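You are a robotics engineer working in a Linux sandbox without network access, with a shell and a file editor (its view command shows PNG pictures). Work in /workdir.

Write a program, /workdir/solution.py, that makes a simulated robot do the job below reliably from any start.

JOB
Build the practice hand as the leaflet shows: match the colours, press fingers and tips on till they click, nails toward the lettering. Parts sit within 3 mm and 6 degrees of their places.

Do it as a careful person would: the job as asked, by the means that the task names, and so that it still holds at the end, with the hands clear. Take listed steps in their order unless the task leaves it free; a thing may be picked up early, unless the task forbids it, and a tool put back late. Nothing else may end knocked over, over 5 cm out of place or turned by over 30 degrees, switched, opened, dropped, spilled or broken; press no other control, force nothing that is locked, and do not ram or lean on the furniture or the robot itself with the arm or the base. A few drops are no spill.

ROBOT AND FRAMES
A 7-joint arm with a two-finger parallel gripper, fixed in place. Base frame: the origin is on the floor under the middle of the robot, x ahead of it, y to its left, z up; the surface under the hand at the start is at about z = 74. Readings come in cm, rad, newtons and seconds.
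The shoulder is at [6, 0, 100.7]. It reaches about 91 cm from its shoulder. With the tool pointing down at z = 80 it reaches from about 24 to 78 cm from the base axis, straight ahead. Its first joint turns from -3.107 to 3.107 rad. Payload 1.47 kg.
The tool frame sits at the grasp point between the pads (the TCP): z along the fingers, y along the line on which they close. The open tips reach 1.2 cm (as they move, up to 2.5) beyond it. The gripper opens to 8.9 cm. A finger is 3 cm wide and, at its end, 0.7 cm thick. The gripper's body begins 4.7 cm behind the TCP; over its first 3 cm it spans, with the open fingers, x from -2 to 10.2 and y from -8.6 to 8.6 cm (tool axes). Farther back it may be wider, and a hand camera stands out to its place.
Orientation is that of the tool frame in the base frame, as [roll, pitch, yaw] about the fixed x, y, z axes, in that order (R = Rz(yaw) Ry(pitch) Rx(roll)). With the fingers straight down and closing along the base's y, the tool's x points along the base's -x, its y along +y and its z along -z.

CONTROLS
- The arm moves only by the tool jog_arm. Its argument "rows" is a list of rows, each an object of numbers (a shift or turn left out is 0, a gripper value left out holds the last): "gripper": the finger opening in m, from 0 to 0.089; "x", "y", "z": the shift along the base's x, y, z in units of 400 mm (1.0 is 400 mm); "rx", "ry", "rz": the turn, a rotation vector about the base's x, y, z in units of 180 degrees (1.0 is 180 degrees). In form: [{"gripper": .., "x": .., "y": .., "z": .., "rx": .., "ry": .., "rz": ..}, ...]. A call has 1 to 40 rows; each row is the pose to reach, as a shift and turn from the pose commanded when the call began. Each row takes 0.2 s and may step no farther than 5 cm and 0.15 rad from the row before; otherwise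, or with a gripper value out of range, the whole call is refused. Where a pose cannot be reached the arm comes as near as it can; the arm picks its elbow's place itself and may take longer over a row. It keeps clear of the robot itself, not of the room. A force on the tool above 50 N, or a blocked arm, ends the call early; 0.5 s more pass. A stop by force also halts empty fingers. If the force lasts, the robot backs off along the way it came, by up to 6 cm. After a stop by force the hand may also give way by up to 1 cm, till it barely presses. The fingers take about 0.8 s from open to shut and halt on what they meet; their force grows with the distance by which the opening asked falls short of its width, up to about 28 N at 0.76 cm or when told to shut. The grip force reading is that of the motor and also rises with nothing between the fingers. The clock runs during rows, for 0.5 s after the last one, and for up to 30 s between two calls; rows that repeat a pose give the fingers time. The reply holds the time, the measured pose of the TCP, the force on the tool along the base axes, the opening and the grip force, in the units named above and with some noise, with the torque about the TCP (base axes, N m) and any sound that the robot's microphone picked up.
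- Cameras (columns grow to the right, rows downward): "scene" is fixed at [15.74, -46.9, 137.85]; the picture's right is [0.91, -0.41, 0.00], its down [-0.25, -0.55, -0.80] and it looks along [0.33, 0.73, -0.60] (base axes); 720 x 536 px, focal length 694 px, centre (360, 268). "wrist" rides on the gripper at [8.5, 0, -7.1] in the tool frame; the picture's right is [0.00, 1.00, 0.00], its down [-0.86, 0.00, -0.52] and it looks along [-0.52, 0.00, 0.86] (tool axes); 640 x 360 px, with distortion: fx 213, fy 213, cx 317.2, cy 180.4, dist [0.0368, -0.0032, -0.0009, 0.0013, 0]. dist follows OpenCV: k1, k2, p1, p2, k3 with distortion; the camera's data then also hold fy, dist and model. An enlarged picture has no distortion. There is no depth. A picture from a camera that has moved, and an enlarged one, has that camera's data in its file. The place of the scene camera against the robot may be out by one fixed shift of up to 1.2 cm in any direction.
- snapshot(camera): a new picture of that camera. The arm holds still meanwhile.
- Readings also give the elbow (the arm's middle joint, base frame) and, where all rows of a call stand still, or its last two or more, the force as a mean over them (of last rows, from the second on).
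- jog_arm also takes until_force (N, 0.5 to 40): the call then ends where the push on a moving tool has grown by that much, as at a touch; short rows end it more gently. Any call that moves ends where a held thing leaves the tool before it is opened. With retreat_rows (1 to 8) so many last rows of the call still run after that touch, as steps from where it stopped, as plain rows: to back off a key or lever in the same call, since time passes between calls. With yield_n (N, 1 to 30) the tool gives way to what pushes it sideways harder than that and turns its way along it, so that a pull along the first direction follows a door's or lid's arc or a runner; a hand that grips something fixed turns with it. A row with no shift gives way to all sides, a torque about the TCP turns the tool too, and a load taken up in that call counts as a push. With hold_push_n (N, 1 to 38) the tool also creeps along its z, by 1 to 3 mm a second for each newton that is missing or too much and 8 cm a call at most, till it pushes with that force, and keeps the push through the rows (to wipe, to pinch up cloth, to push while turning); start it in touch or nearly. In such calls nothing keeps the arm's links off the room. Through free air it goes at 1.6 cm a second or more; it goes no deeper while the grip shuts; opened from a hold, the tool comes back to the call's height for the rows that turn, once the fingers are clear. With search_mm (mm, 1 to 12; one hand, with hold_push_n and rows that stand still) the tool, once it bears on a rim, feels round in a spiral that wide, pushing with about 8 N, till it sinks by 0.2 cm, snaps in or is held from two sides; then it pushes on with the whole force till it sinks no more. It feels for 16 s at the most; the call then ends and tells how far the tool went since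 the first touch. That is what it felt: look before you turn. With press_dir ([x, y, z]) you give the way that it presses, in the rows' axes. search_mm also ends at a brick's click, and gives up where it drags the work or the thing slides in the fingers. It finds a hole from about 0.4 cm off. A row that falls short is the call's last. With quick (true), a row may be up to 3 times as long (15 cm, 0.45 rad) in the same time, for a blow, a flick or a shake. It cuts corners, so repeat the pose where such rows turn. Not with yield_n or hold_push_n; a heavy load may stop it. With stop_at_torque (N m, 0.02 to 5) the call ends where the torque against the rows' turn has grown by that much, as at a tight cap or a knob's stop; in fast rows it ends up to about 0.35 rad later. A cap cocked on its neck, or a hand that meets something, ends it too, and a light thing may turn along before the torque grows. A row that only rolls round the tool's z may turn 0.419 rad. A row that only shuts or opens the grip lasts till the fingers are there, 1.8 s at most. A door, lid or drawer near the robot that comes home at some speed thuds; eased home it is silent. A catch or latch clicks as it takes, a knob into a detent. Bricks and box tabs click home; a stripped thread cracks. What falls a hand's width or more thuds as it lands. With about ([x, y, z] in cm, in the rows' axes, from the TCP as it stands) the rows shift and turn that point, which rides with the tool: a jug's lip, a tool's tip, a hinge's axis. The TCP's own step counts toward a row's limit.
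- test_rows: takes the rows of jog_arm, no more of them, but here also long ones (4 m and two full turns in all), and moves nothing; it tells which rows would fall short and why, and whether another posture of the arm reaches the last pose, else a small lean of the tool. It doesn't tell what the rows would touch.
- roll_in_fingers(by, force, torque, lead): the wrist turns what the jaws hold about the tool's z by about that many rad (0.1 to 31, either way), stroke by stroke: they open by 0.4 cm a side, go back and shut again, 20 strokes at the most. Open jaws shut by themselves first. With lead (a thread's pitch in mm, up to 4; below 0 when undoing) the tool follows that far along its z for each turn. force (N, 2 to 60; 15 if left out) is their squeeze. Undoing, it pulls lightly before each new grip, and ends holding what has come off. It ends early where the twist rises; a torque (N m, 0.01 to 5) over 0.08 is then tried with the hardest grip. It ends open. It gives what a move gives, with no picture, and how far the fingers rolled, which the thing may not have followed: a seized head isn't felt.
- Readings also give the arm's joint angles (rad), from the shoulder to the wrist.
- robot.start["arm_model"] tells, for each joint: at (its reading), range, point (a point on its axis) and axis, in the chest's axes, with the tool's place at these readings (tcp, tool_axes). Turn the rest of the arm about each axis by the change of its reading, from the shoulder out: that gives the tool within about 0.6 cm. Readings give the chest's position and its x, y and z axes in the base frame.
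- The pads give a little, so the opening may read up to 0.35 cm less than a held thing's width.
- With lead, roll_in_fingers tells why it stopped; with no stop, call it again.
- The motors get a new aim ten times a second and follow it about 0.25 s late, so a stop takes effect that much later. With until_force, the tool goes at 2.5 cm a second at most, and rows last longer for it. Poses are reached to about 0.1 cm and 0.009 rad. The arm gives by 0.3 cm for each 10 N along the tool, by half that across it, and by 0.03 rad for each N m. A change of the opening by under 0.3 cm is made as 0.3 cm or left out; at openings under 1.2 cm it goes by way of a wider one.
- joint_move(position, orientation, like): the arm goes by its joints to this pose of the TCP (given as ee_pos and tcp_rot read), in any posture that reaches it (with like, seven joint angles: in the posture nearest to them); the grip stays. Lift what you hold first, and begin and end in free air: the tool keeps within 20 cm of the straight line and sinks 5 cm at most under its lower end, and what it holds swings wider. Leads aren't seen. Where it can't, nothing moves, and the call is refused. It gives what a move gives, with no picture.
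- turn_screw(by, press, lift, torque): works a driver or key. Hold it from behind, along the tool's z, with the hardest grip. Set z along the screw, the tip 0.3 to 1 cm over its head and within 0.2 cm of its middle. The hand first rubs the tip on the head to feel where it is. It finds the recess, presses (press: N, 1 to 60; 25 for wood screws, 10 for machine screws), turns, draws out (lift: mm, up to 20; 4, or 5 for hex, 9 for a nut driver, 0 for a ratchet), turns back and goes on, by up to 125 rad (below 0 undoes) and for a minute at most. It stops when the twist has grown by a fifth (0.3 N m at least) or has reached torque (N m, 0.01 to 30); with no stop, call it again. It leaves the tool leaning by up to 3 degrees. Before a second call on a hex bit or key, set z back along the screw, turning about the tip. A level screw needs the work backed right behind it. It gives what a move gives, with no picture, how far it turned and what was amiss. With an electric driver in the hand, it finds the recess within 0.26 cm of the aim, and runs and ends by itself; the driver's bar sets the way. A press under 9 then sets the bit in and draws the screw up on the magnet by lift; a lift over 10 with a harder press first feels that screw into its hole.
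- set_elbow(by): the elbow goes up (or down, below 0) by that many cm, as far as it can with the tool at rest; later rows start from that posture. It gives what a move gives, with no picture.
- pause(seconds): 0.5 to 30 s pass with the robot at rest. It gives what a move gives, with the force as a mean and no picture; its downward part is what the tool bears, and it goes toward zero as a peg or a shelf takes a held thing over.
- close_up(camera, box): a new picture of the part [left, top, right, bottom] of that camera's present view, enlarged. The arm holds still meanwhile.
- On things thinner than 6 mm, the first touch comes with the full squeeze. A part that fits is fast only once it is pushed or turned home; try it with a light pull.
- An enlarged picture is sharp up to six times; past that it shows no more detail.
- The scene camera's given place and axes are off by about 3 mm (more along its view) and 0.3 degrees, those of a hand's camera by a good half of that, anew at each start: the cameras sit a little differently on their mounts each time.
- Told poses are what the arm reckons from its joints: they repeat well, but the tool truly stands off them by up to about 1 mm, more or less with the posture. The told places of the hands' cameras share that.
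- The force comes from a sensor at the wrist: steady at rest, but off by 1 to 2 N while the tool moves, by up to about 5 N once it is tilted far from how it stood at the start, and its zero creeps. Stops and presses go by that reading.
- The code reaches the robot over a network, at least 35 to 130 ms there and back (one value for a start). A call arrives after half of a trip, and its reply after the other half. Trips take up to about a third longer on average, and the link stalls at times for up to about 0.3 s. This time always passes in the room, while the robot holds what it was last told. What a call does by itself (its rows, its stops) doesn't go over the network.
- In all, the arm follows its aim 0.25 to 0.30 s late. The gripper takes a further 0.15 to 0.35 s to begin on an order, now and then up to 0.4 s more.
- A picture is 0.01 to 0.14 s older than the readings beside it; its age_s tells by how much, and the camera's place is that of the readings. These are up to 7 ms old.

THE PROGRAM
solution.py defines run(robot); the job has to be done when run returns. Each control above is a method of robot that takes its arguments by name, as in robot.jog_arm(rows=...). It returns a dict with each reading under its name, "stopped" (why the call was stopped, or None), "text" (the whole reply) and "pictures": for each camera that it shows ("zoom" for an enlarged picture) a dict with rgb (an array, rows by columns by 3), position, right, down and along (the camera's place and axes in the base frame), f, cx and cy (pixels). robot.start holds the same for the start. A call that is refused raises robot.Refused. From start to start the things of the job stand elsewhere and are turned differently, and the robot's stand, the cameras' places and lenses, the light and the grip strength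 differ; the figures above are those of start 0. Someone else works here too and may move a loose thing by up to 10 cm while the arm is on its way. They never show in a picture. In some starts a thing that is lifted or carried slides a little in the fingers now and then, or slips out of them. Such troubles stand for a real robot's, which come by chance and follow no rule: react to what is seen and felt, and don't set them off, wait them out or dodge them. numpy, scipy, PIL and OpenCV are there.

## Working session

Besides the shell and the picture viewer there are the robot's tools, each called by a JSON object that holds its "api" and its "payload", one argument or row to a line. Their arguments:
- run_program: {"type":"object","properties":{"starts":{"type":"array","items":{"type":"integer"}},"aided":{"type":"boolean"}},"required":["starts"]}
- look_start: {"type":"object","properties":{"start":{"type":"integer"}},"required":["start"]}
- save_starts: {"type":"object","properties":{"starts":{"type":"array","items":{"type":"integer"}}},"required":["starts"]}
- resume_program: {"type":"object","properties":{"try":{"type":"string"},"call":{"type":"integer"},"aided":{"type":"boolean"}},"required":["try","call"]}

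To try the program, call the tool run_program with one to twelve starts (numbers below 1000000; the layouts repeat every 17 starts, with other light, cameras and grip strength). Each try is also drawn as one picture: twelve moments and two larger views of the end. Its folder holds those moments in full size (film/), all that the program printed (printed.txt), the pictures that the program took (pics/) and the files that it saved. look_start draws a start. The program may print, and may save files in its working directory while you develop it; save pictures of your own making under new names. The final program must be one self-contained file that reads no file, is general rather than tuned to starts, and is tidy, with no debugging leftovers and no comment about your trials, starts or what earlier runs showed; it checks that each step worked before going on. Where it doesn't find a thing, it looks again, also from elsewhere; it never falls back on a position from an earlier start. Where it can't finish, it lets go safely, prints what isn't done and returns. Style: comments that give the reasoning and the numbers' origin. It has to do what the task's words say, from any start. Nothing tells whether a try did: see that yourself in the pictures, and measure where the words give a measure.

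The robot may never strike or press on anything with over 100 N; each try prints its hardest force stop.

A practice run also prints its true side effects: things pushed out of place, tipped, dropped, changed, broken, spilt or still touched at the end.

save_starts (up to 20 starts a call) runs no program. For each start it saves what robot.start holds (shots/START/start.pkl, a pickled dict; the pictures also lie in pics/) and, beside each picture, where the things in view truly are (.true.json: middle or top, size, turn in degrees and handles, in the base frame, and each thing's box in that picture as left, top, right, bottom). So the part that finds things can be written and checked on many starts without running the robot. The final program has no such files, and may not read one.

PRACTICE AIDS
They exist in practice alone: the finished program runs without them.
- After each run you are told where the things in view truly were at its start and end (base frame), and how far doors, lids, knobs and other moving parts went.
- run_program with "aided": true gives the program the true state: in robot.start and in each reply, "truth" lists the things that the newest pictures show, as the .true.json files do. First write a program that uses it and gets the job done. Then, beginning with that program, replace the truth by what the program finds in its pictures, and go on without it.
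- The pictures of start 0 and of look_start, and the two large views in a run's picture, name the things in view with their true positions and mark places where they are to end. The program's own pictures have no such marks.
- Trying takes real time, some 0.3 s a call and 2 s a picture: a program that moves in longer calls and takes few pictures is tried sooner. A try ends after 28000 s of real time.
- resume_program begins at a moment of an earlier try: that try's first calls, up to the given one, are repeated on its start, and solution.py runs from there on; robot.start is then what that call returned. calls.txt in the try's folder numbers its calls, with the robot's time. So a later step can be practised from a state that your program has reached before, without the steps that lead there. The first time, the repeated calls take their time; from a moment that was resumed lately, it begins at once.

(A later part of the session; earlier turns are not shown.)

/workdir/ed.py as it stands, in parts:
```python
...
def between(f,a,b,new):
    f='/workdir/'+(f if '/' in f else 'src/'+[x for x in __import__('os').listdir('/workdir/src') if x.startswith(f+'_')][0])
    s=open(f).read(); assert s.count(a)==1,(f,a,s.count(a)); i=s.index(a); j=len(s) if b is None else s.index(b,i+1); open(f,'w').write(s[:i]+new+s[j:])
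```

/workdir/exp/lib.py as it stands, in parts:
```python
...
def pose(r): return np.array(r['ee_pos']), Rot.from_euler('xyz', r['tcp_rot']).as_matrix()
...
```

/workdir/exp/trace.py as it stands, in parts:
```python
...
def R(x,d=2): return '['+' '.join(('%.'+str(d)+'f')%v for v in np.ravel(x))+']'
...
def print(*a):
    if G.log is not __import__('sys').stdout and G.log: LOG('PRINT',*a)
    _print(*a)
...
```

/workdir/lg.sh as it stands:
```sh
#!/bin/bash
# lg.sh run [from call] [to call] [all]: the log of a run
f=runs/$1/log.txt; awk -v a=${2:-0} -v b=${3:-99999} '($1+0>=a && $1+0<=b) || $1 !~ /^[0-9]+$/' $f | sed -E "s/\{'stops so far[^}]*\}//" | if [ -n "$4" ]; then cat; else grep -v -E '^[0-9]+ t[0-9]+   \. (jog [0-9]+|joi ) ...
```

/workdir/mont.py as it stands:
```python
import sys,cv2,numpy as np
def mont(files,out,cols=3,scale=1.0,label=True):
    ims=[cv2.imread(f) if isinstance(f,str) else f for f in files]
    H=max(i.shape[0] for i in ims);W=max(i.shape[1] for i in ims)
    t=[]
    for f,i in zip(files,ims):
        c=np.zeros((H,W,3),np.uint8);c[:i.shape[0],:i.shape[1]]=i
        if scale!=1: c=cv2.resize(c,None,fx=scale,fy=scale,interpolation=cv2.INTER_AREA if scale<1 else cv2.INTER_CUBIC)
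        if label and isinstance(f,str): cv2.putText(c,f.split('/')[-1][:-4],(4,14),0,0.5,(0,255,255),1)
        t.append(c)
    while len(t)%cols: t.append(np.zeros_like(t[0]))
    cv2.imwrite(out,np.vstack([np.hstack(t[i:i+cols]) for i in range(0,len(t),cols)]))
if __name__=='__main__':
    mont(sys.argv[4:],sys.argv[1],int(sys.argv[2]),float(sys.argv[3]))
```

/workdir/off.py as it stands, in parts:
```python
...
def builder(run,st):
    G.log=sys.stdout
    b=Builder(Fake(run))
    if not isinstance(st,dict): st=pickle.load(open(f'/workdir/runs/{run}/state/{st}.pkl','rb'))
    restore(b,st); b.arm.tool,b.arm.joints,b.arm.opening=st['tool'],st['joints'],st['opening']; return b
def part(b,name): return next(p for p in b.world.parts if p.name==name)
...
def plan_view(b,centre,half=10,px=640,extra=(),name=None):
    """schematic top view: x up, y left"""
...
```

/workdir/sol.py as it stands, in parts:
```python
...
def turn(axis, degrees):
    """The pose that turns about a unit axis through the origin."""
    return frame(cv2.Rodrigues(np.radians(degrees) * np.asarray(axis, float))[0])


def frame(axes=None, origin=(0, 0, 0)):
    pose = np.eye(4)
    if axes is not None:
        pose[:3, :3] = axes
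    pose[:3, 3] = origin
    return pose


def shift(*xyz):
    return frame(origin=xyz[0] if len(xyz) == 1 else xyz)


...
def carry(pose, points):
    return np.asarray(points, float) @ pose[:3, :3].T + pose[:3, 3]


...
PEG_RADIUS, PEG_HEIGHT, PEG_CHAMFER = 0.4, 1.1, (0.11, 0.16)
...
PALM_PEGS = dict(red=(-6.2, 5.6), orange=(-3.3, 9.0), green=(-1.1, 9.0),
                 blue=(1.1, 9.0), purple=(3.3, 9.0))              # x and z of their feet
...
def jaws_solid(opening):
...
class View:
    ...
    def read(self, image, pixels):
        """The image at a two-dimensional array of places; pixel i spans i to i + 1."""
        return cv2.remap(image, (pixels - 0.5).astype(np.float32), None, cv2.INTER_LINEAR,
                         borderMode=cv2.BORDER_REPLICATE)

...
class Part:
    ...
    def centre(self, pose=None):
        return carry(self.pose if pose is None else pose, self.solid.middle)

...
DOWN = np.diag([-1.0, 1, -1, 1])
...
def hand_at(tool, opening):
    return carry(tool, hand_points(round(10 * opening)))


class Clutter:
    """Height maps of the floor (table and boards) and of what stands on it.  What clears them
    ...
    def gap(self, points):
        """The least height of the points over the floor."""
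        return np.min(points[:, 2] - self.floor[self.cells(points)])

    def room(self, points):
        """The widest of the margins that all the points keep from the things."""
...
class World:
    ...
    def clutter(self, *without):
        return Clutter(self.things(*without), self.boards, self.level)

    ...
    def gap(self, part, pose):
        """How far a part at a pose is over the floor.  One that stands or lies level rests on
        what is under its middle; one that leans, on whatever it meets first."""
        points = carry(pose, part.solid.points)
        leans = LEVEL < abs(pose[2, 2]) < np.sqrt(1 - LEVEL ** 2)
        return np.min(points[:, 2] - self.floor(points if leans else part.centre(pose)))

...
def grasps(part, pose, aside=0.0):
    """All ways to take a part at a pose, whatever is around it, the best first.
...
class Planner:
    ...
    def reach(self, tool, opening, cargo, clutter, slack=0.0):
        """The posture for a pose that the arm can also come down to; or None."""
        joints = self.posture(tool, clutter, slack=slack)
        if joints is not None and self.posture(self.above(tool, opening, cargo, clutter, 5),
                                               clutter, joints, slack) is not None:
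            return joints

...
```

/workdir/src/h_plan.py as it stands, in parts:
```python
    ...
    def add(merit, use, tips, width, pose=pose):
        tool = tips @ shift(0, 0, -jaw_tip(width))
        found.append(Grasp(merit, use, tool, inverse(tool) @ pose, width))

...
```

```bash
cd /workdir; ./lg.sh 034_start210 50 190 | cut -c1-170
```

```text
51 t47 confirm ring q 1.00 v1 moved [0.07 -0.03 0.06] 2.4 T(0) d[0.11 0.04 0.07] tilt 0/0 yaw 74/74
51 t47 grasp ring fit merit -0.38 lean 15 camz 0.25 w 4.40 open 5.60 q [1.5 0.9 0.0 1.3 -0.1 0.7 0.3]
52 t49   . jog 1  [7.43 65.74 88.33] F [-0.1 0.1 0.2] o 5.59 0.00   
53 t51   . jog 5  [9.27 72.45 79.66] F [-0.4 -0.1 0.3] o 5.59 0.00   
53 t51  travelled 5 [1.5 0.9 0.0 1.3 -0.1 0.7 0.3] [-0.2 0.0 0.3 -0.0 -0.4 0.0 0.2]
54 t52   . pau  {'seconds': 0.5} [9.31 72.45 79.70] F [-0.3 -0.1 0.6] o 5.59 0.10   
55 t52 confirm ring q 0.95 v1 moved [0.02 0.01 -0.07] 1.8 T(0) d[0.13 0.05 -0.00] tilt 1/0 yaw 74/74
55 t52 grasp ring fit merit -0.37 lean 16 camz 0.28 w 4.40 open 5.60 q [1.5 0.9 0.0 1.3 -0.2 0.7 0.4]
56 t53   . jog 1  [9.25 72.40 79.80] F [-0.3 -0.2 0.5] o 5.59 0.00   
57 t55   . jog 5 {'until_force': 4.0} [9.23 72.43 77.81] F [-0.1 -0.1 0.3] o 5.59 0.20   
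58 t57   . jog 1  [9.24 72.46 77.82] F [0.2 0.6 2.8] o 4.40 27.70   
59 t58   . jog 2  [9.26 72.35 79.75] F [0.0 0.2 0.3] o 3.33 0.00  stopped in row 2: the held thing left the tool 
59 t58 PRINT Trying again: the ring has slipped from the jaws
59 t58   == step ring 3 cpu 15
60 t59   . jog 1  [9.27 72.35 79.75] F [0.1 -0.1 0.4] o 0.00 23.00   
61 t60   . jog 1  [9.27 72.35 79.75] F [0.1 -0.2 0.5] o 2.48 0.10   
62 t64   . jog 14  [9.24 72.37 105.76] F [-0.1 -0.1 0.2] o 2.48 0.00   
63 t65   . jog 3  [8.96 66.34 106.67] F [-0.2 -0.2 0.2] o 2.48 0.10   
63 t65  travelled 3 [1.5 0.4 0.0 1.4 -0.0 1.0 0.0] [-0.4 0.0 0.5 -0.0 -0.3 0.0 0.1]
64 t66   . pau  {'seconds': 0.5} [8.98 66.37 106.70] F [-0.2 -0.2 0.2] o 2.48 0.00   
69 t66 recognise ring [0.93, 0.8, 0.47] T(0) d[-0.05 0.02 -0.58] tilt 10/0 yaw 77/75
70 t70   . jog 11  [15.75 54.31 86.57] F [-0.3 -0.1 0.2] o 2.48 0.10   
70 t70  travelled 11 [1.5 0.3 -0.1 1.9 -0.0 0.8 0.8] [-0.4 0.0 0.4 -0.0 -0.2 0.0 0.1]
71 t71   . pau  {'seconds': 0.5} [15.75 54.33 86.57] F [-0.2 -0.2 0.3] o 2.48 0.00   
74 t73   . jog 6  [7.96 65.63 88.56] F [0.2 -0.2 0.3] o 2.48 0.00   
74 t73  travelled 6 [1.5 0.5 0.1 1.6 -0.1 0.7 0.2] [-0.3 0.1 0.4 -0.0 -0.3 0.1 0.2]
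75 t74   . pau  {'seconds': 0.5} [7.93 65.63 88.59] F [0.2 -0.1 0.3] o 2.48 0.00   
79 t75   . set  {'by': 2.631748727512459} [7.95 65.64 88.60] F [-0.1 0.0 0.4] o 2.48 0.10   {'out of reach, approached as far as the arm can': 'row 1'}
79 t75 elbow 0.63 [-0.18 0.03 0.23 -0.01 -0.18 0.03 0.10]
80 t76   . jog 2  [8.44 68.37 89.73] F [-0.1 -0.3 0.2] o 2.48 0.10   
80 t76  travelled 2 [1.5 0.8 0.0 1.1 -0.0 1.2 0.2] [-0.2 0.0 0.4 0.0 -0.3 0.0 0.1]
81 t77   . pau  {'seconds': 0.5} [8.44 68.35 89.73] F [-0.1 -0.1 0.5] o 2.48 0.00   
84 t77 confirm ring q 0.85 v2 moved [0.16 -0.12 -0.11] 14.1 T(0) d[0.08 -0.03 0.25] tilt 4/0 yaw 75/75
84 t77 grasp ring fit merit 0.30 lean 4 camz 0.06 w 4.40 open 5.60 q [1.5 1.1 0.0 0.9 -0.0 1.1 0.2]
85 t79   . jog 1  [8.44 68.35 89.73] F [-0.2 -0.1 0.3] o 5.59 0.10   
86 t80   . jog 5  [9.33 72.03 80.61] F [-0.2 -0.4 -0.1] o 5.59 0.10   
86 t80  travelled 5 [1.5 1.1 0.0 0.9 -0.0 1.1 0.2] [-0.1 0.0 0.3 -0.0 -0.3 0.0 0.1]
87 t82   . pau  {'seconds': 0.5} [9.33 72.04 80.64] F [0.1 -0.2 0.2] o 5.59 0.10   
88 t82 confirm ring q 1.00 v1 moved [0.03 0.06 -0.14] 1.8 T(0) d[0.11 0.03 0.11] tilt 2/0 yaw 74/75
88 t82 grasp ring fit merit 0.19 lean 2 camz 0.04 w 4.40 open 5.60 q [1.5 1.2 0.0 0.8 -0.0 1.2 0.2]
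89 t83   . jog 1  [9.37 72.37 80.47] F [-0.3 -0.1 0.4] o 5.59 0.10   
90 t85   . jog 7 {'until_force': 4.0} [9.37 72.32 77.47] F [-0.1 -0.1 0.4] o 5.59 0.00   
91 t87   . jog 1  [9.36 72.33 77.49] F [-0.2 -0.2 0.6] o 4.40 27.80   
92 t88   . jog 2  [9.35 72.31 79.43] F [-0.2 0.1 -0.3] o 4.40 27.90   
93 t89   . pau  {'seconds': 0.5} [9.36 72.31 79.41] F [-0.2 0.0 -0.4] o 4.40 27.60   
94 t89 held ring q 0.98 slid [0.01 0.00 0.03] turned [0.3 -0.2 0.2] T(0) d[0.09 0.03 0.10] tilt 2/0 yaw 74/75
94 t89   == step ring 4 cpu 17
95 t91   . jog 8  [22.24 59.69 83.46] F [-0.1 0.0 -0.3] o 4.40 28.30   
96 t92   . pau  {'seconds': 0.5} [22.23 59.69 83.44] F [0.2 0.0 -0.1] o 4.40 27.80   
97 t92 held ring q 0.96 slid [0.00 0.02 0.01] turned [-0.1 -0.1 0.2] T(0) d[0.15 0.01 0.03] tilt 0/2 yaw 39/39
99 t94   . jog 3 {'until_force': 5.0} [22.28 59.70 82.38] F [0.1 -0.1 0.0] o 4.40 27.80   
100 t94   . pau  {'seconds': 0.5} [22.24 59.68 82.36] F [-0.1 0.0 -0.3] o 4.40 27.70   
101 t99   . jog 16 {'until_force': 5.0} [22.27 59.75 78.50] F [-0.1 -0.4 1.0] o 4.40 27.70  stopped in row 16: FORCE 
101 t99 slid [0.03 0.03 0.10]
101 t99 eased [0.03 0.04 0.10] 0
102 t100   . jog 1  [22.27 59.75 78.49] F [-0.1 0.0 0.4] o 5.40 0.20   
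103 t101   . jog 2  [22.25 59.70 81.49] F [0.1 0.0 0.0] o 5.40 0.00   
103 t101   == step ring 5 cpu 17
104 t102   . pau  {'seconds': 0.5} [22.26 59.71 81.45] F [-0.1 0.0 0.3] o 5.40 0.20   
106 t102 confirm ring q 0.96 v1 moved [-0.07 -0.02 0.01] 0.4 T(0) d[0.08 -0.06 -0.01] tilt 0/0 yaw 39/40
106 t102 seated ring [-0.06 0.03 0.01] [0.0 -0.1 0.4] T(0) d[0.08 -0.06 -0.01] tilt 0/0 yaw 39/40
106 t102 ==== build palm 1 cpu 17
107 t105   . jog 6  [16.09 70.73 100.88] F [0.1 0.3 0.7] o 5.40 0.10   
107 t105  travelled 6 [1.4 0.7 -0.0 1.0 -0.0 1.2 0.1] [-0.2 0.0 0.4 -0.0 -0.3 0.0 0.1]
108 t106   . pau  {'seconds': 0.5} [16.06 70.72 100.87] F [-0.1 -0.2 0.4] o 5.40 0.00   
111 t106 grasp palm shift merit -4.55 lean 25 camz 0.42 w 7.40 open 8.80 q [1.5 1.0 -0.0 1.0 -0.0 0.7 0.1]
112 t108   . jog 1  [16.07 70.72 100.87] F [0.0 -0.2 0.3] o 8.81 0.10   
113 t110   . jog 7  [16.23 78.11 88.09] F [-0.1 -0.3 1.0] o 8.81 0.10   
113 t110  travelled 7 [1.5 1.0 -0.0 1.0 -0.0 0.7 0.1] [-0.2 0.0 0.3 -0.0 -0.4 0.0 0.2]
114 t111   . pau  {'seconds': 0.5} [16.19 78.07 88.04] F [0.0 -0.1 0.6] o 8.81 0.10   
115 t111 grasp palm shift merit -4.55 lean 25 camz 0.42 w 7.40 open 8.80 q [1.5 1.0 -0.0 1.0 -0.0 0.7 0.1]
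116 t112   . jog 1  [16.25 78.15 88.04] F [-0.2 -0.2 0.5] o 8.81 0.00   
117 t113   . jog 5 {'until_force': 4.0} [16.20 78.17 86.03] F [0.1 -0.1 0.6] o 8.81 0.00   
118 t115   . jog 1  [16.22 78.16 86.07] F [0.0 -0.1 0.5] o 7.40 28.00   
119 t116   . jog 2  [16.22 78.13 89.09] F [0.0 0.0 -0.8] o 7.40 27.90   
120 t117   . pau  {'seconds': 0.5} [16.22 78.13 89.05] F [-0.1 0.4 -0.8] o 7.40 27.30   
121 t117 held palm q 0.96 slid [0.01 0.02 0.01] turned [-0.0 0.0 -0.1] T(0) d[0.18 0.01 0.01] tilt 0/0 yaw 168/168
121 t117   == step palm 2 cpu 18
122 t121   . jog 13  [28.70 57.08 91.56] F [-0.1 0.3 0.5] o 1.04 2.00  stopped in row 10: the held thing left the tool 
122 t121 PRINT Trying again: the palm has slipped from the jaws
122 t121   == step palm 3 cpu 19
123 t122   . jog 1  [28.69 57.08 91.55] F [-0.1 0.1 0.2] o 0.00 22.00   
124 t123   . jog 1  [28.69 57.08 91.55] F [0.0 0.1 0.2] o 2.48 0.00   
125 t125   . jog 8  [28.65 57.02 105.48] F [0.0 -0.2 0.0] o 2.48 0.10   
126 t128   . jog 7  [25.69 49.87 106.76] F [-0.1 0.0 0.5] o 2.48 0.00   
127 t128   . pau  {'seconds': 0.5} [25.67 49.91 106.72] F [-0.3 -0.2 0.5] o 2.48 0.00   
132 t128 recognise palm [0.96, 0.96] T(0) d[0.07 -0.01 -0.06] tilt 97/97 yaw 165/165
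133 t132   . jog 5  [27.82 47.15 97.36] F [0.0 -0.4 0.4] o 2.48 0.10   
134 t133   . pau  {'seconds': 0.5} [27.80 47.16 97.34] F [0.0 -0.2 0.2] o 2.48 0.20   
138 t135   . jog 3  [32.18 56.55 96.72] F [-0.2 0.0 0.1] o 2.48 0.00   
139 t136   . pau  {'seconds': 0.5} [32.17 56.56 96.71] F [-0.2 -0.2 0.2] o 2.48 0.10   
142 t136 confirm orange tip q 0.54 v1 moved [0.14 -0.10 -0.03] 5.1 T(0) d[-0.01 -0.09 -0.04] tilt 93/92 yaw -16/-18
142 t136 PRINT Trying again: no way to take the palm
142 t136   == step palm 4 cpu 22
143 t140   . jog 3  [27.74 47.27 97.33] F [0.1 0.0 0.6] o 2.48 0.00   
144 t141   . pau  {'seconds': 0.5} [27.74 47.27 97.35] F [0.3 0.0 0.3] o 2.48 0.10   
148 t143   . jog 3  [32.14 56.48 96.80] F [0.0 -0.1 0.3] o 2.48 0.10   
149 t144   . pau  {'seconds': 0.5} [32.14 56.49 96.82] F [-0.2 0.0 0.1] o 2.48 0.10   
152 t144 confirm orange tip q 0.48 v1 moved [0.16 -0.13 -0.02] 4.9 T(0) d[0.00 -0.13 -0.03] tilt 93/92 yaw -18/-18
152 t144 PRINT Trying again: no way to take the palm
152 t144   == step palm 5 cpu 24
153 t148   . jog 3  [27.83 47.11 97.45] F [-0.1 0.1 0.6] o 2.48 0.10   
154 t148   . pau  {'seconds': 0.5} [27.80 47.10 97.39] F [0.4 0.1 0.4] o 2.48 0.00   
158 t150   . jog 3  [32.06 56.58 96.62] F [0.1 -0.2 -0.2] o 2.48 0.20   
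159 t151   . pau  {'seconds': 0.5} [32.09 56.57 96.72] F [-0.1 -0.1 0.2] o 2.48 0.00   
162 t151 confirm orange tip q 0.51 v1 moved [0.17 -0.10 -0.02] 5.1 T(0) d[0.02 -0.10 -0.03] tilt 93/92 yaw -17/-18
162 t151 PRINT Trying again: no way to take the palm
162 t151   == step palm 6 cpu 26
163 t155   . jog 3  [27.84 47.13 97.35] F [0.2 -0.2 0.2] o 2.48 0.10   
164 t156   . pau  {'seconds': 0.5} [27.84 47.13 97.34] F [0.5 0.1 0.2] o 2.48 0.00   
168 t158   . jog 3  [32.10 56.44 96.54] F [0.2 -0.3 -0.3] o 2.48 0.20   
169 t159   . pau  {'seconds': 0.5} [32.12 56.53 96.62] F [0.2 -0.3 0.2] o 2.48 0.10   
172 t159 confirm orange tip q 0.45 v1 moved [0.11 -0.03 -0.04] 4.1 T(0) d[-0.04 -0.02 -0.05] tilt 92/92 yaw -17/-18
172 t159 PRINT Trying again: no way to take the palm
172 t159   == step palm 7 cpu 28
173 t162   . jog 3  [27.74 47.10 97.46] F [0.1 -0.1 0.3] o 2.48 0.20   
174 t163   . pau  {'seconds': 0.5} [27.75 47.14 97.43] F [0.1 -0.1 0.2] o 2.48 0.00   
178 t165   . jog 3  [32.09 56.51 96.74] F [0.1 -0.1 0.2] o 2.48 0.10   
179 t166   . pau  {'seconds': 0.5} [32.09 56.51 96.75] F [0.2 0.0 0.0] o 2.48 0.20   
182 t166 confirm orange tip q 0.52 v1 moved [0.19 -0.13 -0.02] 5.2 T(0) d[0.03 -0.12 -0.03] tilt 92/92 yaw -16/-18
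182 t166 PRINT Trying again: no way to take the palm
182 t166   == step palm 8 cpu 30
183 t170   . jog 3  [27.85 47.23 97.30] F [0.3 0.1 0.2] o 2.48 0.00   
184 t171   . pau  {'seconds': 0.5} [27.86 47.22 97.30] F [-0.1 0.1 0.4] o 2.48 0.00   
188 t173   . jog 3  [32.10 56.46 96.76] F [-0.1 0.2 0.5] o 2.48 0.00   
189 t174   . pau  {'seconds': 0.5} [32.10 56.46 96.76] F [-0.1 0.1 0.4] o 2.48 0.00   
```

View /workdir/runs/034_start210/film.png

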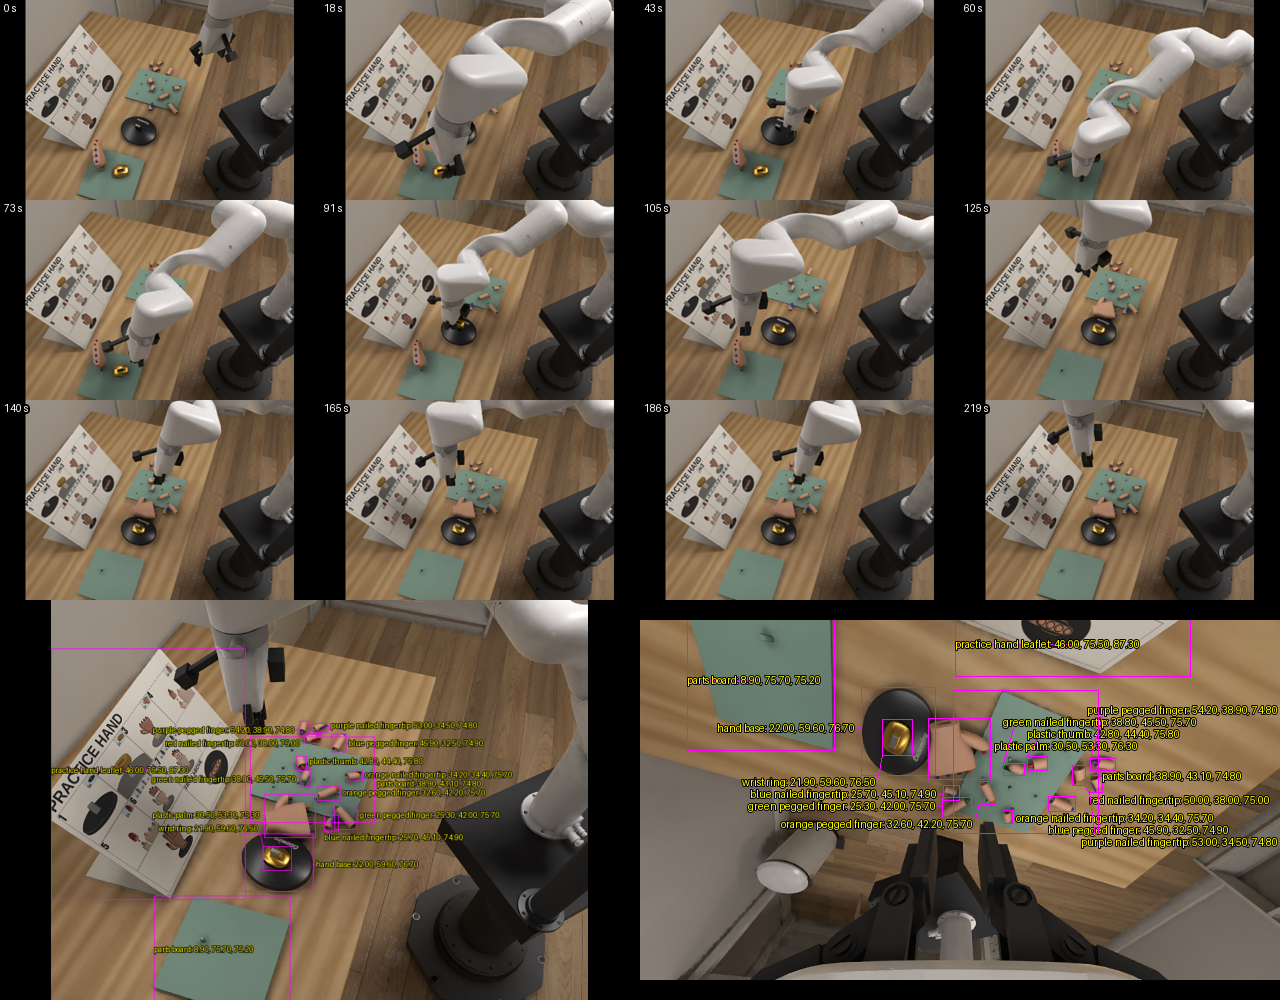

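```bash
cd /workdir; cat > /tmp/a.py <<'E'
exec(open('/workdir/off.py').read())
b=builder('034_start210',142); b.arm.aim=b.arm.tool; p=part(b,'palm')
print(p.pose)
cl=b.world.clutter(p)
for g in grasps(p,p.pose)[:400:6]:
    shut=hand_at(g.tool,g.width); op=hand_at(g.tool,min(8.8,g.width+0.96))
    print(g.use,'%.2f'%g.merit,'w %.1f'%g.width,'gap %.2f %.2f'%(cl.gap(shut),cl.gap(op)),'room',cl.room(shut),cl.room(op), R(g.tool[:3,2]))
gs=[g for g in grasps(p,p.pose) if g.use=='stand']
for g in gs:
    shut=hand_at(g.tool,g.width); op=hand_at(g.tool,min(8.8,g.width+0.96))
    print(g.use,'%.2f'%g.merit,'w %.1f'%g.width,'gap %.2f %.2f'%(cl.gap(shut),cl.gap(op)),'room',cl.room(shut),cl.room(op), R(g.tool[:3,2]))
plan_view(b,p.centre(),14,800,extra=[(jaws_solid(8.4),gs[0].tool)],name='/workdir/view/a.png')
E
./x /tmp/a.py | tail -40
```

```text
[[-0.96 -0.04 -0.27 30.6 ]
 [ 0.26  0.14 -0.95 58.45]
 [ 0.07 -0.99 -0.13 77.13]
 [ 0.    0.    0.    1.  ]]
stand -0.00 w 7.4 gap -0.48 -0.18 room 0.0 0.0 [-0.04 0.14 -0.99]
shift -3.20 w 5.0 gap 2.08 2.21 room 0.5 1.0 [-0.15 -0.27 -0.95]
shift -3.39 w 5.0 gap 2.11 2.24 room 0.5 1.0 [-0.15 -0.27 -0.95]
shift -3.63 w 5.0 gap 2.01 2.14 room 0.5 0.5 [-0.15 -0.27 -0.95]
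shift -3.63 w 5.0 gap 1.89 2.00 room 0.5 0.5 [0.08 0.53 -0.84]
shift -3.71 w 5.0 gap 2.04 2.15 room 0.5 1.0 [-0.19 -0.43 -0.88]
shift -3.83 w 5.0 gap 1.97 2.07 room 0.5 0.5 [0.13 0.67 -0.74]
shift -3.88 w 5.0 gap 2.37 2.50 room 1.0 1.0 [-0.15 -0.27 -0.95]
shift -3.88 w 5.0 gap 2.32 2.43 room 1.0 1.0 [0.08 0.53 -0.84]
shift -3.90 w 5.0 gap 2.00 2.12 room 0.5 0.5 [-0.19 -0.43 -0.88]
shift -3.91 w 5.0 gap 2.06 2.16 room 0.5 1.0 [-0.22 -0.57 -0.79]
shift -3.94 w 5.0 gap 2.34 2.47 room 1.0 1.0 [-0.15 -0.27 -0.95]
shift -4.00 w 5.0 gap 2.40 2.54 room 1.0 1.0 [-0.15 -0.27 -0.95]
shift -4.08 w 5.0 gap 2.13 2.25 room 0.5 1.0 [-0.19 -0.43 -0.88]
shift -4.10 w 5.0 gap 2.00 2.07 room 0.5 0.5 [0.17 0.78 -0.61]
shift -4.16 w 5.0 gap 1.99 2.09 room 0.5 0.5 [-0.22 -0.57 -0.79]
shift -4.27 w 5.0 gap 2.33 2.45 room 1.0 1.0 [-0.19 -0.43 -0.88]
shift -4.27 w 5.0 gap 2.37 2.46 room 1.0 1.0 [0.13 0.67 -0.74]
shift -4.27 w 5.0 gap 2.27 2.36 room 1.0 1.0 [0.13 0.67 -0.74]
shift -4.40 w 5.0 gap 1.96 2.06 room 0.5 0.5 [-0.22 -0.57 -0.79]
shift -4.47 w 5.0 gap 2.38 2.49 room 1.0 1.0 [-0.22 -0.57 -0.79]
stand -0.00 w 7.4 gap -0.48 -0.18 room 0.0 0.0 [-0.04 0.14 -0.99]
stand -0.48 w 7.4 gap -0.46 -0.18 room 0.0 0.0 [0.00 0.28 -0.96]
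stand -0.48 w 7.4 gap -0.14 0.15 room 0.0 0.125 [-0.07 0.01 -1.00]
stand -1.00 w 7.4 gap -0.48 -0.18 room 0.0 0.0 [-0.04 0.14 -0.99]
stand -1.48 w 7.4 gap -0.46 -0.18 room 0.0 0.0 [0.00 0.28 -0.96]
stand -1.48 w 7.4 gap -0.14 0.15 room 0.0 0.125 [-0.07 0.01 -1.00]
```

View /workdir/view/a.png

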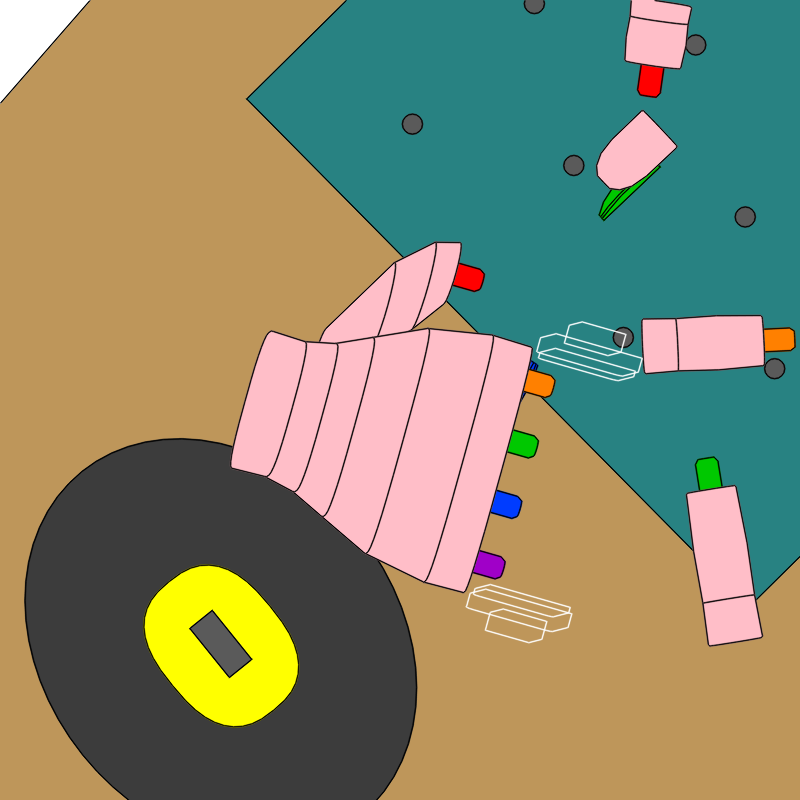

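```bash
cd /workdir; cat > /tmp/a.py <<'E'
exec(open('/workdir/off.py').read())
b=builder('034_start210',142); b.arm.aim=b.arm.tool; p=part(b,'palm')
cl=b.world.clutter(p); own=Clutter([(p.solid,p.pose)],[],0)
c=Counter()
for g in grasps(p,p.pose):
    if g.use!='shift': continue
    r=[own.room(hand_at(g.tool,g.width+2*gap+0.4)) for gap in (0.6,0.4,0.28,1.0,1.4)]
    c[tuple(r), b.plan.reach(g.tool,6.6,None,cl) is not None]+=1
print(c)
E
./x /tmp/a.py | tail -40; for s in 204 205 207 208 209 211; do echo == $s; grep -B7 -E "PRINT Trying again: the .* (has slipped|missed)|jaws missed" runs/034_start$s/log.txt | grep -v -E "pau|travelled|== step" | cut -c1-170; done
```

```text
Counter({((0.0, 0.0, 0.0, 0.0, 0.0), False): 19, ((0.0, 0.0, 0.0, 0.125, 0.25), False): 18, ((0.0, 0.0, 0.0, 0.0, 0.125), False): 17, ((0.0, 0.0, 0.0, 0.0, 0.25), False): 10, ((0.0, 0.0, 0.0, 0.25, 0.5), False): 8, ((0.0, 0.0, 0.0, 0.0, 0.0), True): 7, ((0.25, 0.125, 0.125, 0.25, 0.5), False): 6, ((0.125, 0.0, 0.0, 0.25, 0.25), False): 4, ((0.25, 0.25, 0.25, 0.5, 0.5), False): 4, ((0.125, 0.0, 0.0, 0.25, 0.5), False): 4, ((0.125, 0.0, 0.0, 0.125, 0.25), False): 4, ((0.25, 0.125, 0.125, 0.5, 0.5), False): 4, ((0.0, 0.0, 0.0, 0.0, 0.125), True): 3, ((0.0, 0.0, 0.0, 0.0, 0.25), True): 2, ((0.0, 0.0, 0.0, 0.125, 0.25), True): 2, ((0.25, 0.25, 0.125, 0.25, 0.5), False): 2, ((0.125, 0.125, 0.125, 0.25, 0.25), False): 2, ((0.0, 0.0, 0.0, 0.125, 0.125), False): 2, ((0.125, 0.125, 0.0, 0.25, 0.5), False): 2})
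== 204
60 t65   . jog 5 {'until_force': 4.0} [55.62 42.60 77.20] F [0.0 0.1 0.6] o 6.99 0.00   
61 t67   . jog 1  [55.62 42.58 77.18] F [0.4 0.1 0.5] o 5.81 27.40   
62 t68   . jog 2  [55.60 42.60 79.20] F [-0.2 -0.2 -0.4] o 5.81 27.70   
64 t69 held ring q 0.99 slid [-0.00 0.01 -0.01] turned [-0.0 -0.3 -0.1] T(0) d[0.00 0.00 -0.02] tilt 2/0 yaw -167/13
65 t72   . jog 9  [45.27 26.83 83.55] F [0.1 0.0 0.6] o 1.15 2.50  stopped in row 9: the held thing left the tool 
65 t72 PRINT Trying again: the ring has slipped from the jaws
--
617 t690   . jog 11 {'until_force': 4.0} [44.35 -11.67 76.69] F [0.4 -0.3 -0.2] o 3.15 0.00   
618 t691   . jog 1  [44.37 -11.67 76.82] F [0.5 -0.3 -0.2] o 1.85 28.30   
619 t692   . jog 2  [44.34 -11.65 78.84] F [0.3 -0.1 -0.7] o 1.85 28.00   
621 t693 held green tip q 0.96 slid [0.02 -0.00 0.01] turned [1.1 -0.1 -7.7] T(0) d[0.04 -0.10 -0.00] tilt 1/0 yaw -105/-104
622 t696   . jog 9  [44.83 11.07 85.19] F [0.1 -0.4 -0.3] o 0.00 20.10  stopped in row 9: the held thing left the tool 
622 t696 PRINT Trying again: the green tip has slipped from the jaws
== 205
196 t229 confirm red tip q 0.85 v1 moved [-0.04 0.03 0.01] 1.2 T(0) d[0.03 0.08 0.04] tilt 93/93 yaw -116/-114
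196 t229 grasp red tip stand merit 0.01 lean 28 camz -0.46 w 2.12 open 3.32 q [1.2 0.4 0.0 2.2 -0.8 0.7 -1.0]
197 t230   . jog 1  [28.98 42.31 80.79] F [0.1 0.1 1.3] o 3.16 0.00   
198 t232   . jog 7 {'until_force': 4.0} [29.01 42.31 77.76] F [0.2 0.0 1.4] o 3.16 0.10   
199 t234   . jog 1  [28.99 42.27 77.74] F [0.3 -0.2 1.4] o 0.00 22.90   
200 t235   . jog 1  [28.99 42.27 77.74] F [0.3 -0.1 1.5] o 3.28 0.20   
200 t235 PRINT Trying again: the jaws missed the red tip
== 207
385 t460 confirm green finger q 0.98 v1 moved [-0.01 0.00 0.09] 0.1 T(0) d[0.05 -0.03 0.00] tilt 91/91 yaw 50/54
385 t460 grasp green finger stand merit 0.68 lean 26 camz -0.43 w 1.90 open 3.10 q [1.2 1.1 0.0 1.0 -0.5 1.2 -1.1]
386 t462   . jog 1  [39.05 57.70 79.99] F [-0.2 -0.1 0.3] o 3.19 0.10   
387 t464   . jog 7 {'until_force': 4.0} [39.04 57.71 76.97] F [-0.2 0.2 0.4] o 3.19 0.00   
388 t465   . jog 1  [39.04 57.71 76.97] F [-0.2 0.0 0.3] o 1.85 28.00   
389 t466   . jog 2  [39.05 57.68 79.00] F [0.0 -0.2 0.3] o 0.00 22.70  stopped in row 2: the held thing left the tool 
389 t466 PRINT Trying again: the green finger has slipped from the jaws
--
858 t1024   . jog 11 {'until_force': 4.0} [52.51 26.31 76.79] F [-0.1 -0.1 0.2] o 3.13 0.10   
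859 t1025   . jog 1  [52.51 26.30 76.81] F [-0.4 -0.1 0.5] o 1.85 27.80   
860 t1026   . jog 2  [52.52 26.24 78.84] F [-0.2 -0.1 0.2] o 1.85 27.80   
862 t1027 held green tip q 0.96 slid [-0.08 0.00 0.00] turned [-1.3 0.3 6.0] T(0) d[0.06 -0.10 0.02] tilt 1/0 yaw 122/122
863 t1030   . jog 8  [38.82 40.11 87.11] F [0.0 -0.1 0.2] o 1.28 1.80   
863 t1030 PRINT Trying again: the green tip has slipped from the jaws
== 208
853 t1019   . jog 11 {'until_force': 4.0} [52.42 26.54 76.81] F [0.2 -0.1 -0.1] o 3.00 0.10   
854 t1020   . jog 1  [52.41 26.54 76.79] F [0.0 -0.1 -0.1] o 1.68 27.80   
855 t1021   . jog 2  [52.35 26.50 78.81] F [0.2 0.0 -0.3] o 1.68 27.90   
857 t1022 held purple tip q 0.98 slid [0.01 -0.01 0.03] turned [0.9 -1.0 -1.7] T(0) d[-0.03 -0.05 -0.03] tilt 1/0 yaw 165/165
858 t1026   . jog 11  [34.77 42.26 80.37] F [0.2 -0.1 -0.2] o 0.00 22.60  stopped in row 11: the held thing left the tool 
858 t1026 PRINT Trying again: the purple tip has slipped from the jaws
== 209
630 t729   . jog 6 {'until_force': 4.0} [58.37 36.63 76.89] F [0.3 1.0 3.2] o 2.92 0.20   
631 t730   . jog 1  [58.34 36.48 76.92] F [0.5 0.7 2.3] o 1.84 27.40   
632 t731   . jog 2  [58.32 36.54 78.83] F [0.9 0.8 1.1] o 1.84 28.00   
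634 t732 held green tip q 0.96 slid [0.01 0.05 0.00] turned [-1.2 0.2 1.3] T(0) d[-0.01 -0.01 0.02] tilt 91/92 yaw -126/-130
635 t735   . jog 13  [58.37 36.52 78.78] F [1.1 1.0 1.6] o 0.00 20.30  stopped in row 8: the held thing left the tool 
635 t735 PRINT Trying again: the green tip has slipped from the jaws
--
736 t850   . jog 11  [32.13 45.53 80.21] F [0.5 0.8 0.4] o 1.80 27.80   
737 t852   . jog 10  [32.10 45.52 78.83] F [0.0 1.2 0.4] o 1.80 27.90   
738 t855   . jog 10  [32.08 45.47 78.73] F [0.4 0.9 0.3] o 1.80 28.20   
740 t856 held blue tip q 0.97 slid [-0.00 -0.03 0.04] turned [-1.4 0.8 0.5] T(0) d[0.01 -0.03 0.01] tilt 2/2 yaw -44/-44
741 t857   . jog 1 {'until_force': 5.0} [32.20 45.52 78.27] F [0.5 1.0 0.5] o 0.00 22.00  stopped in row 1: the held thing left the tool 
741 t857 PRINT Trying again: the blue tip has slipped from the jaws
--
944 t1095 held purple tip q 0.68 slid [-0.29 0.14 0.39] turned [2.1 -2.3 -5.6] T(0) d[-0.20 0.08 -0.44] tilt 3/1 yaw -47/-57
944 t1095 held purple tip q 0.69 slid [-0.20 0.17 0.35] turned [-1.9 61.6 -9.6] T(0) d[-0.17 -0.00 -0.39] tilt 62/1 yaw -33/-57
944 t1095 held purple tip q 0.69 slid [-0.13 -0.07 0.31] turned [-9.3 -47.9 10.2] T(0) d[0.05 0.09 -0.34] tilt 48/1 yaw -72/-57
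944 t1095 held purple tip q 0.69 slid [-0.07 0.13 0.26] turned [-2.3 66.2 -6.8] T(0) d[-0.07 -0.07 -0.28] tilt 66/1 yaw -35/-57
944 t1095 held purple tip q 0.57 slid [0.05 0.13 0.78] turned [-9.5 -69.5 9.2] T(0) d[0.04 -0.22 -0.77] tilt 70/1 yaw -85/-57
945 t1099   . jog 10  [40.42 48.62 84.80] F [0.7 1.2 1.7] o 0.00 22.90  stopped in row 10: the held thing left the tool 
945 t1099 PRINT Trying again: the purple tip has slipped from the jaws
== 211
126 t139   . jog 7 {'until_force': 4.0} [52.57 34.27 77.05] F [0.7 0.0 -0.1] o 3.27 0.10   
127 t140   . jog 1  [52.59 34.31 77.06] F [0.3 0.5 0.3] o 2.16 28.20   
128 t141   . jog 2  [52.58 34.27 79.01] F [0.0 0.0 -0.8] o 2.16 27.60   
130 t142 held red finger q 0.93 slid [-0.01 0.02 0.00] turned [-0.7 0.3 0.3] T(0) d[0.11 -0.04 0.02] tilt 93/94 yaw -30/65
131 t146   . jog 11  [48.65 20.35 78.61] F [-0.7 0.3 0.0] o 0.00 23.10  stopped in row 10: the held thing left the tool 
131 t146 PRINT Trying again: the red finger has slipped from the jaws
```

```bash
cd /workdir; cat ed.py; cat > /tmp/e.py <<'E'
from ed import *
between('h','''        pegs, pegs_width = (9.1 * Z''','''        else:
            for yaw, lean in itertools.product((0, 180), (0, 10, 20''','''        pegs, pegs_width = (9.1 * Z, 9.9 * Z), 2 * (PALM_PEGS["purple"][0] + PEG_RADIUS)
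        if lies:
            # It is stood up by its pegs, the outer ones if there is room.  The pads go down 2.7 mm
            # from its top: as it is lifted it swings down till that bears on them.
            up = pose[:3, 1] * np.sign(pose[2, 1])
            axes = np.column_stack([pose[:3, 2], np.cross(up, pose[:3, 2]), up])
            for first, last, depth, camera, lean in itertools.product(
                    ("orange", "green"), ("purple", "blue"), (1.0, 0.7), (0, 180), (0, 8, -8, 18)):
                left, right = PALM_PEGS[first][0], PALM_PEGS[last][0]
                edge = frame(axes, carry(pose, [(left + right) / 2, 0, 9.27 + 0.015 * abs(lean)]))
                tips = edge @ turn(Y, lean) @ shift(1.58, 0, 0.05 * max(lean, 0) - depth) @ DOWN
                add(0.5 * (right - left) + 3 * depth - 6.3 - 0.06 * abs(lean) - (camera == 0), "stand",
                    tips @ turn(Z, camera), right - left + 2 * PEG_RADIUS)
''')
E
./x /tmp/e.py; sed -n '/def grasps/,/^class/p' src/h_plan.py | tail -32
```

```text
def sub(f,a,b,n=1):
    f='/workdir/'+(f if '/' in f else 'src/'+[x for x in __import__('os').listdir('/workdir/src') if x.startswith(f+'_')][0])
    s=open(f).read(); assert s.count(a)==n,(f,a,s.count(a)); open(f,'w').write(s.replace(a,b))
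def between(f,a,b,new):
    f='/workdir/'+(f if '/' in f else 'src/'+[x for x in __import__('os').listdir('/workdir/src') if x.startswith(f+'_')][0])
    s=open(f).read(); assert s.count(a)==1,(f,a,s.count(a)); i=s.index(a); j=len(s) if b is None else s.index(b,i+1); open(f,'w').write(s[:i]+new+s[j:])
            # meet the base: such grips only move it.
            for merit, use, depths in ((0, "fit", (0.5,)), (-3 - (yaw % 90 > 0), "shift", (0.55, 0.7))):
                for tips, lean, covered in pinches(pose, (0.35 * Z, 1.1 * Z), across,
                                                   (0, 15, 30, 40, 50, 58), depths):
                    off = abs(carry(inverse(tips), carry(pose, 0.7 * Z))[0])
                    if off < 1.0 and (use == "shift" or yaw % 90 == 0):
                        add(merit + covered - 0.02 * lean - 0.3 * off + 0.14 * (5.8 - width), use, tips, width)
    else:
        pegs, pegs_width = (9.1 * Z, 9.9 * Z), 2 * (PALM_PEGS["purple"][0] + PEG_RADIUS)
        if lies:
            # It is stood up by its pegs, the outer ones if there is room.  The pads go down 2.7 mm
            # from its top: as it is lifted it swings down till that bears on them.
            up = pose[:3, 1] * np.sign(pose[2, 1])
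            axes = np.column_stack([pose[:3, 2], np.cross(up, pose[:3, 2]), up])
            for first, last, depth, camera, lean in itertools.product(
                    ("orange", "green"), ("purple", "blue"), (1.0, 0.7), (0, 180), (0, 8, -8, 18)):
                left, right = PALM_PEGS[first][0], PALM_PEGS[last][0]
                edge = frame(axes, carry(pose, [(left + right) / 2, 0, 9.27 + 0.015 * abs(lean)]))
                tips = edge @ turn(Y, lean) @ shift(1.58, 0, 0.05 * max(lean, 0) - depth) @ DOWN
                add(0.5 * (right - left) + 3 * depth - 6.3 - 0.06 * abs(lean) - (camera == 0), "stand",
                    tips @ turn(Z, camera), right - left + 2 * PEG_RADIUS)
        else:
            for yaw, lean in itertools.product((0, 180), (0, 10, 20, 30, 40, -10, -20, -30, -40)):
                tips = pose @ tool_pose((0, 0, 7.0), yaw, lean) @ shift(0, 0, 2.0)
                add(-0.03 * abs(lean), "fit", tips, 3.2)
                add(-0.03 * abs(lean) - 3, "shift", tips, 3.2)
            for tips, lean, covered in pinches(pose, pegs, pose[:3, 0], (0, 15, 25, 35, 45), (0.35, 0.5)):
                add(covered - 0.02 * lean - 4.5, "shift", tips, pegs_width)
    return sorted(found, key=lambda g: -g.merit)


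class Planner:
```

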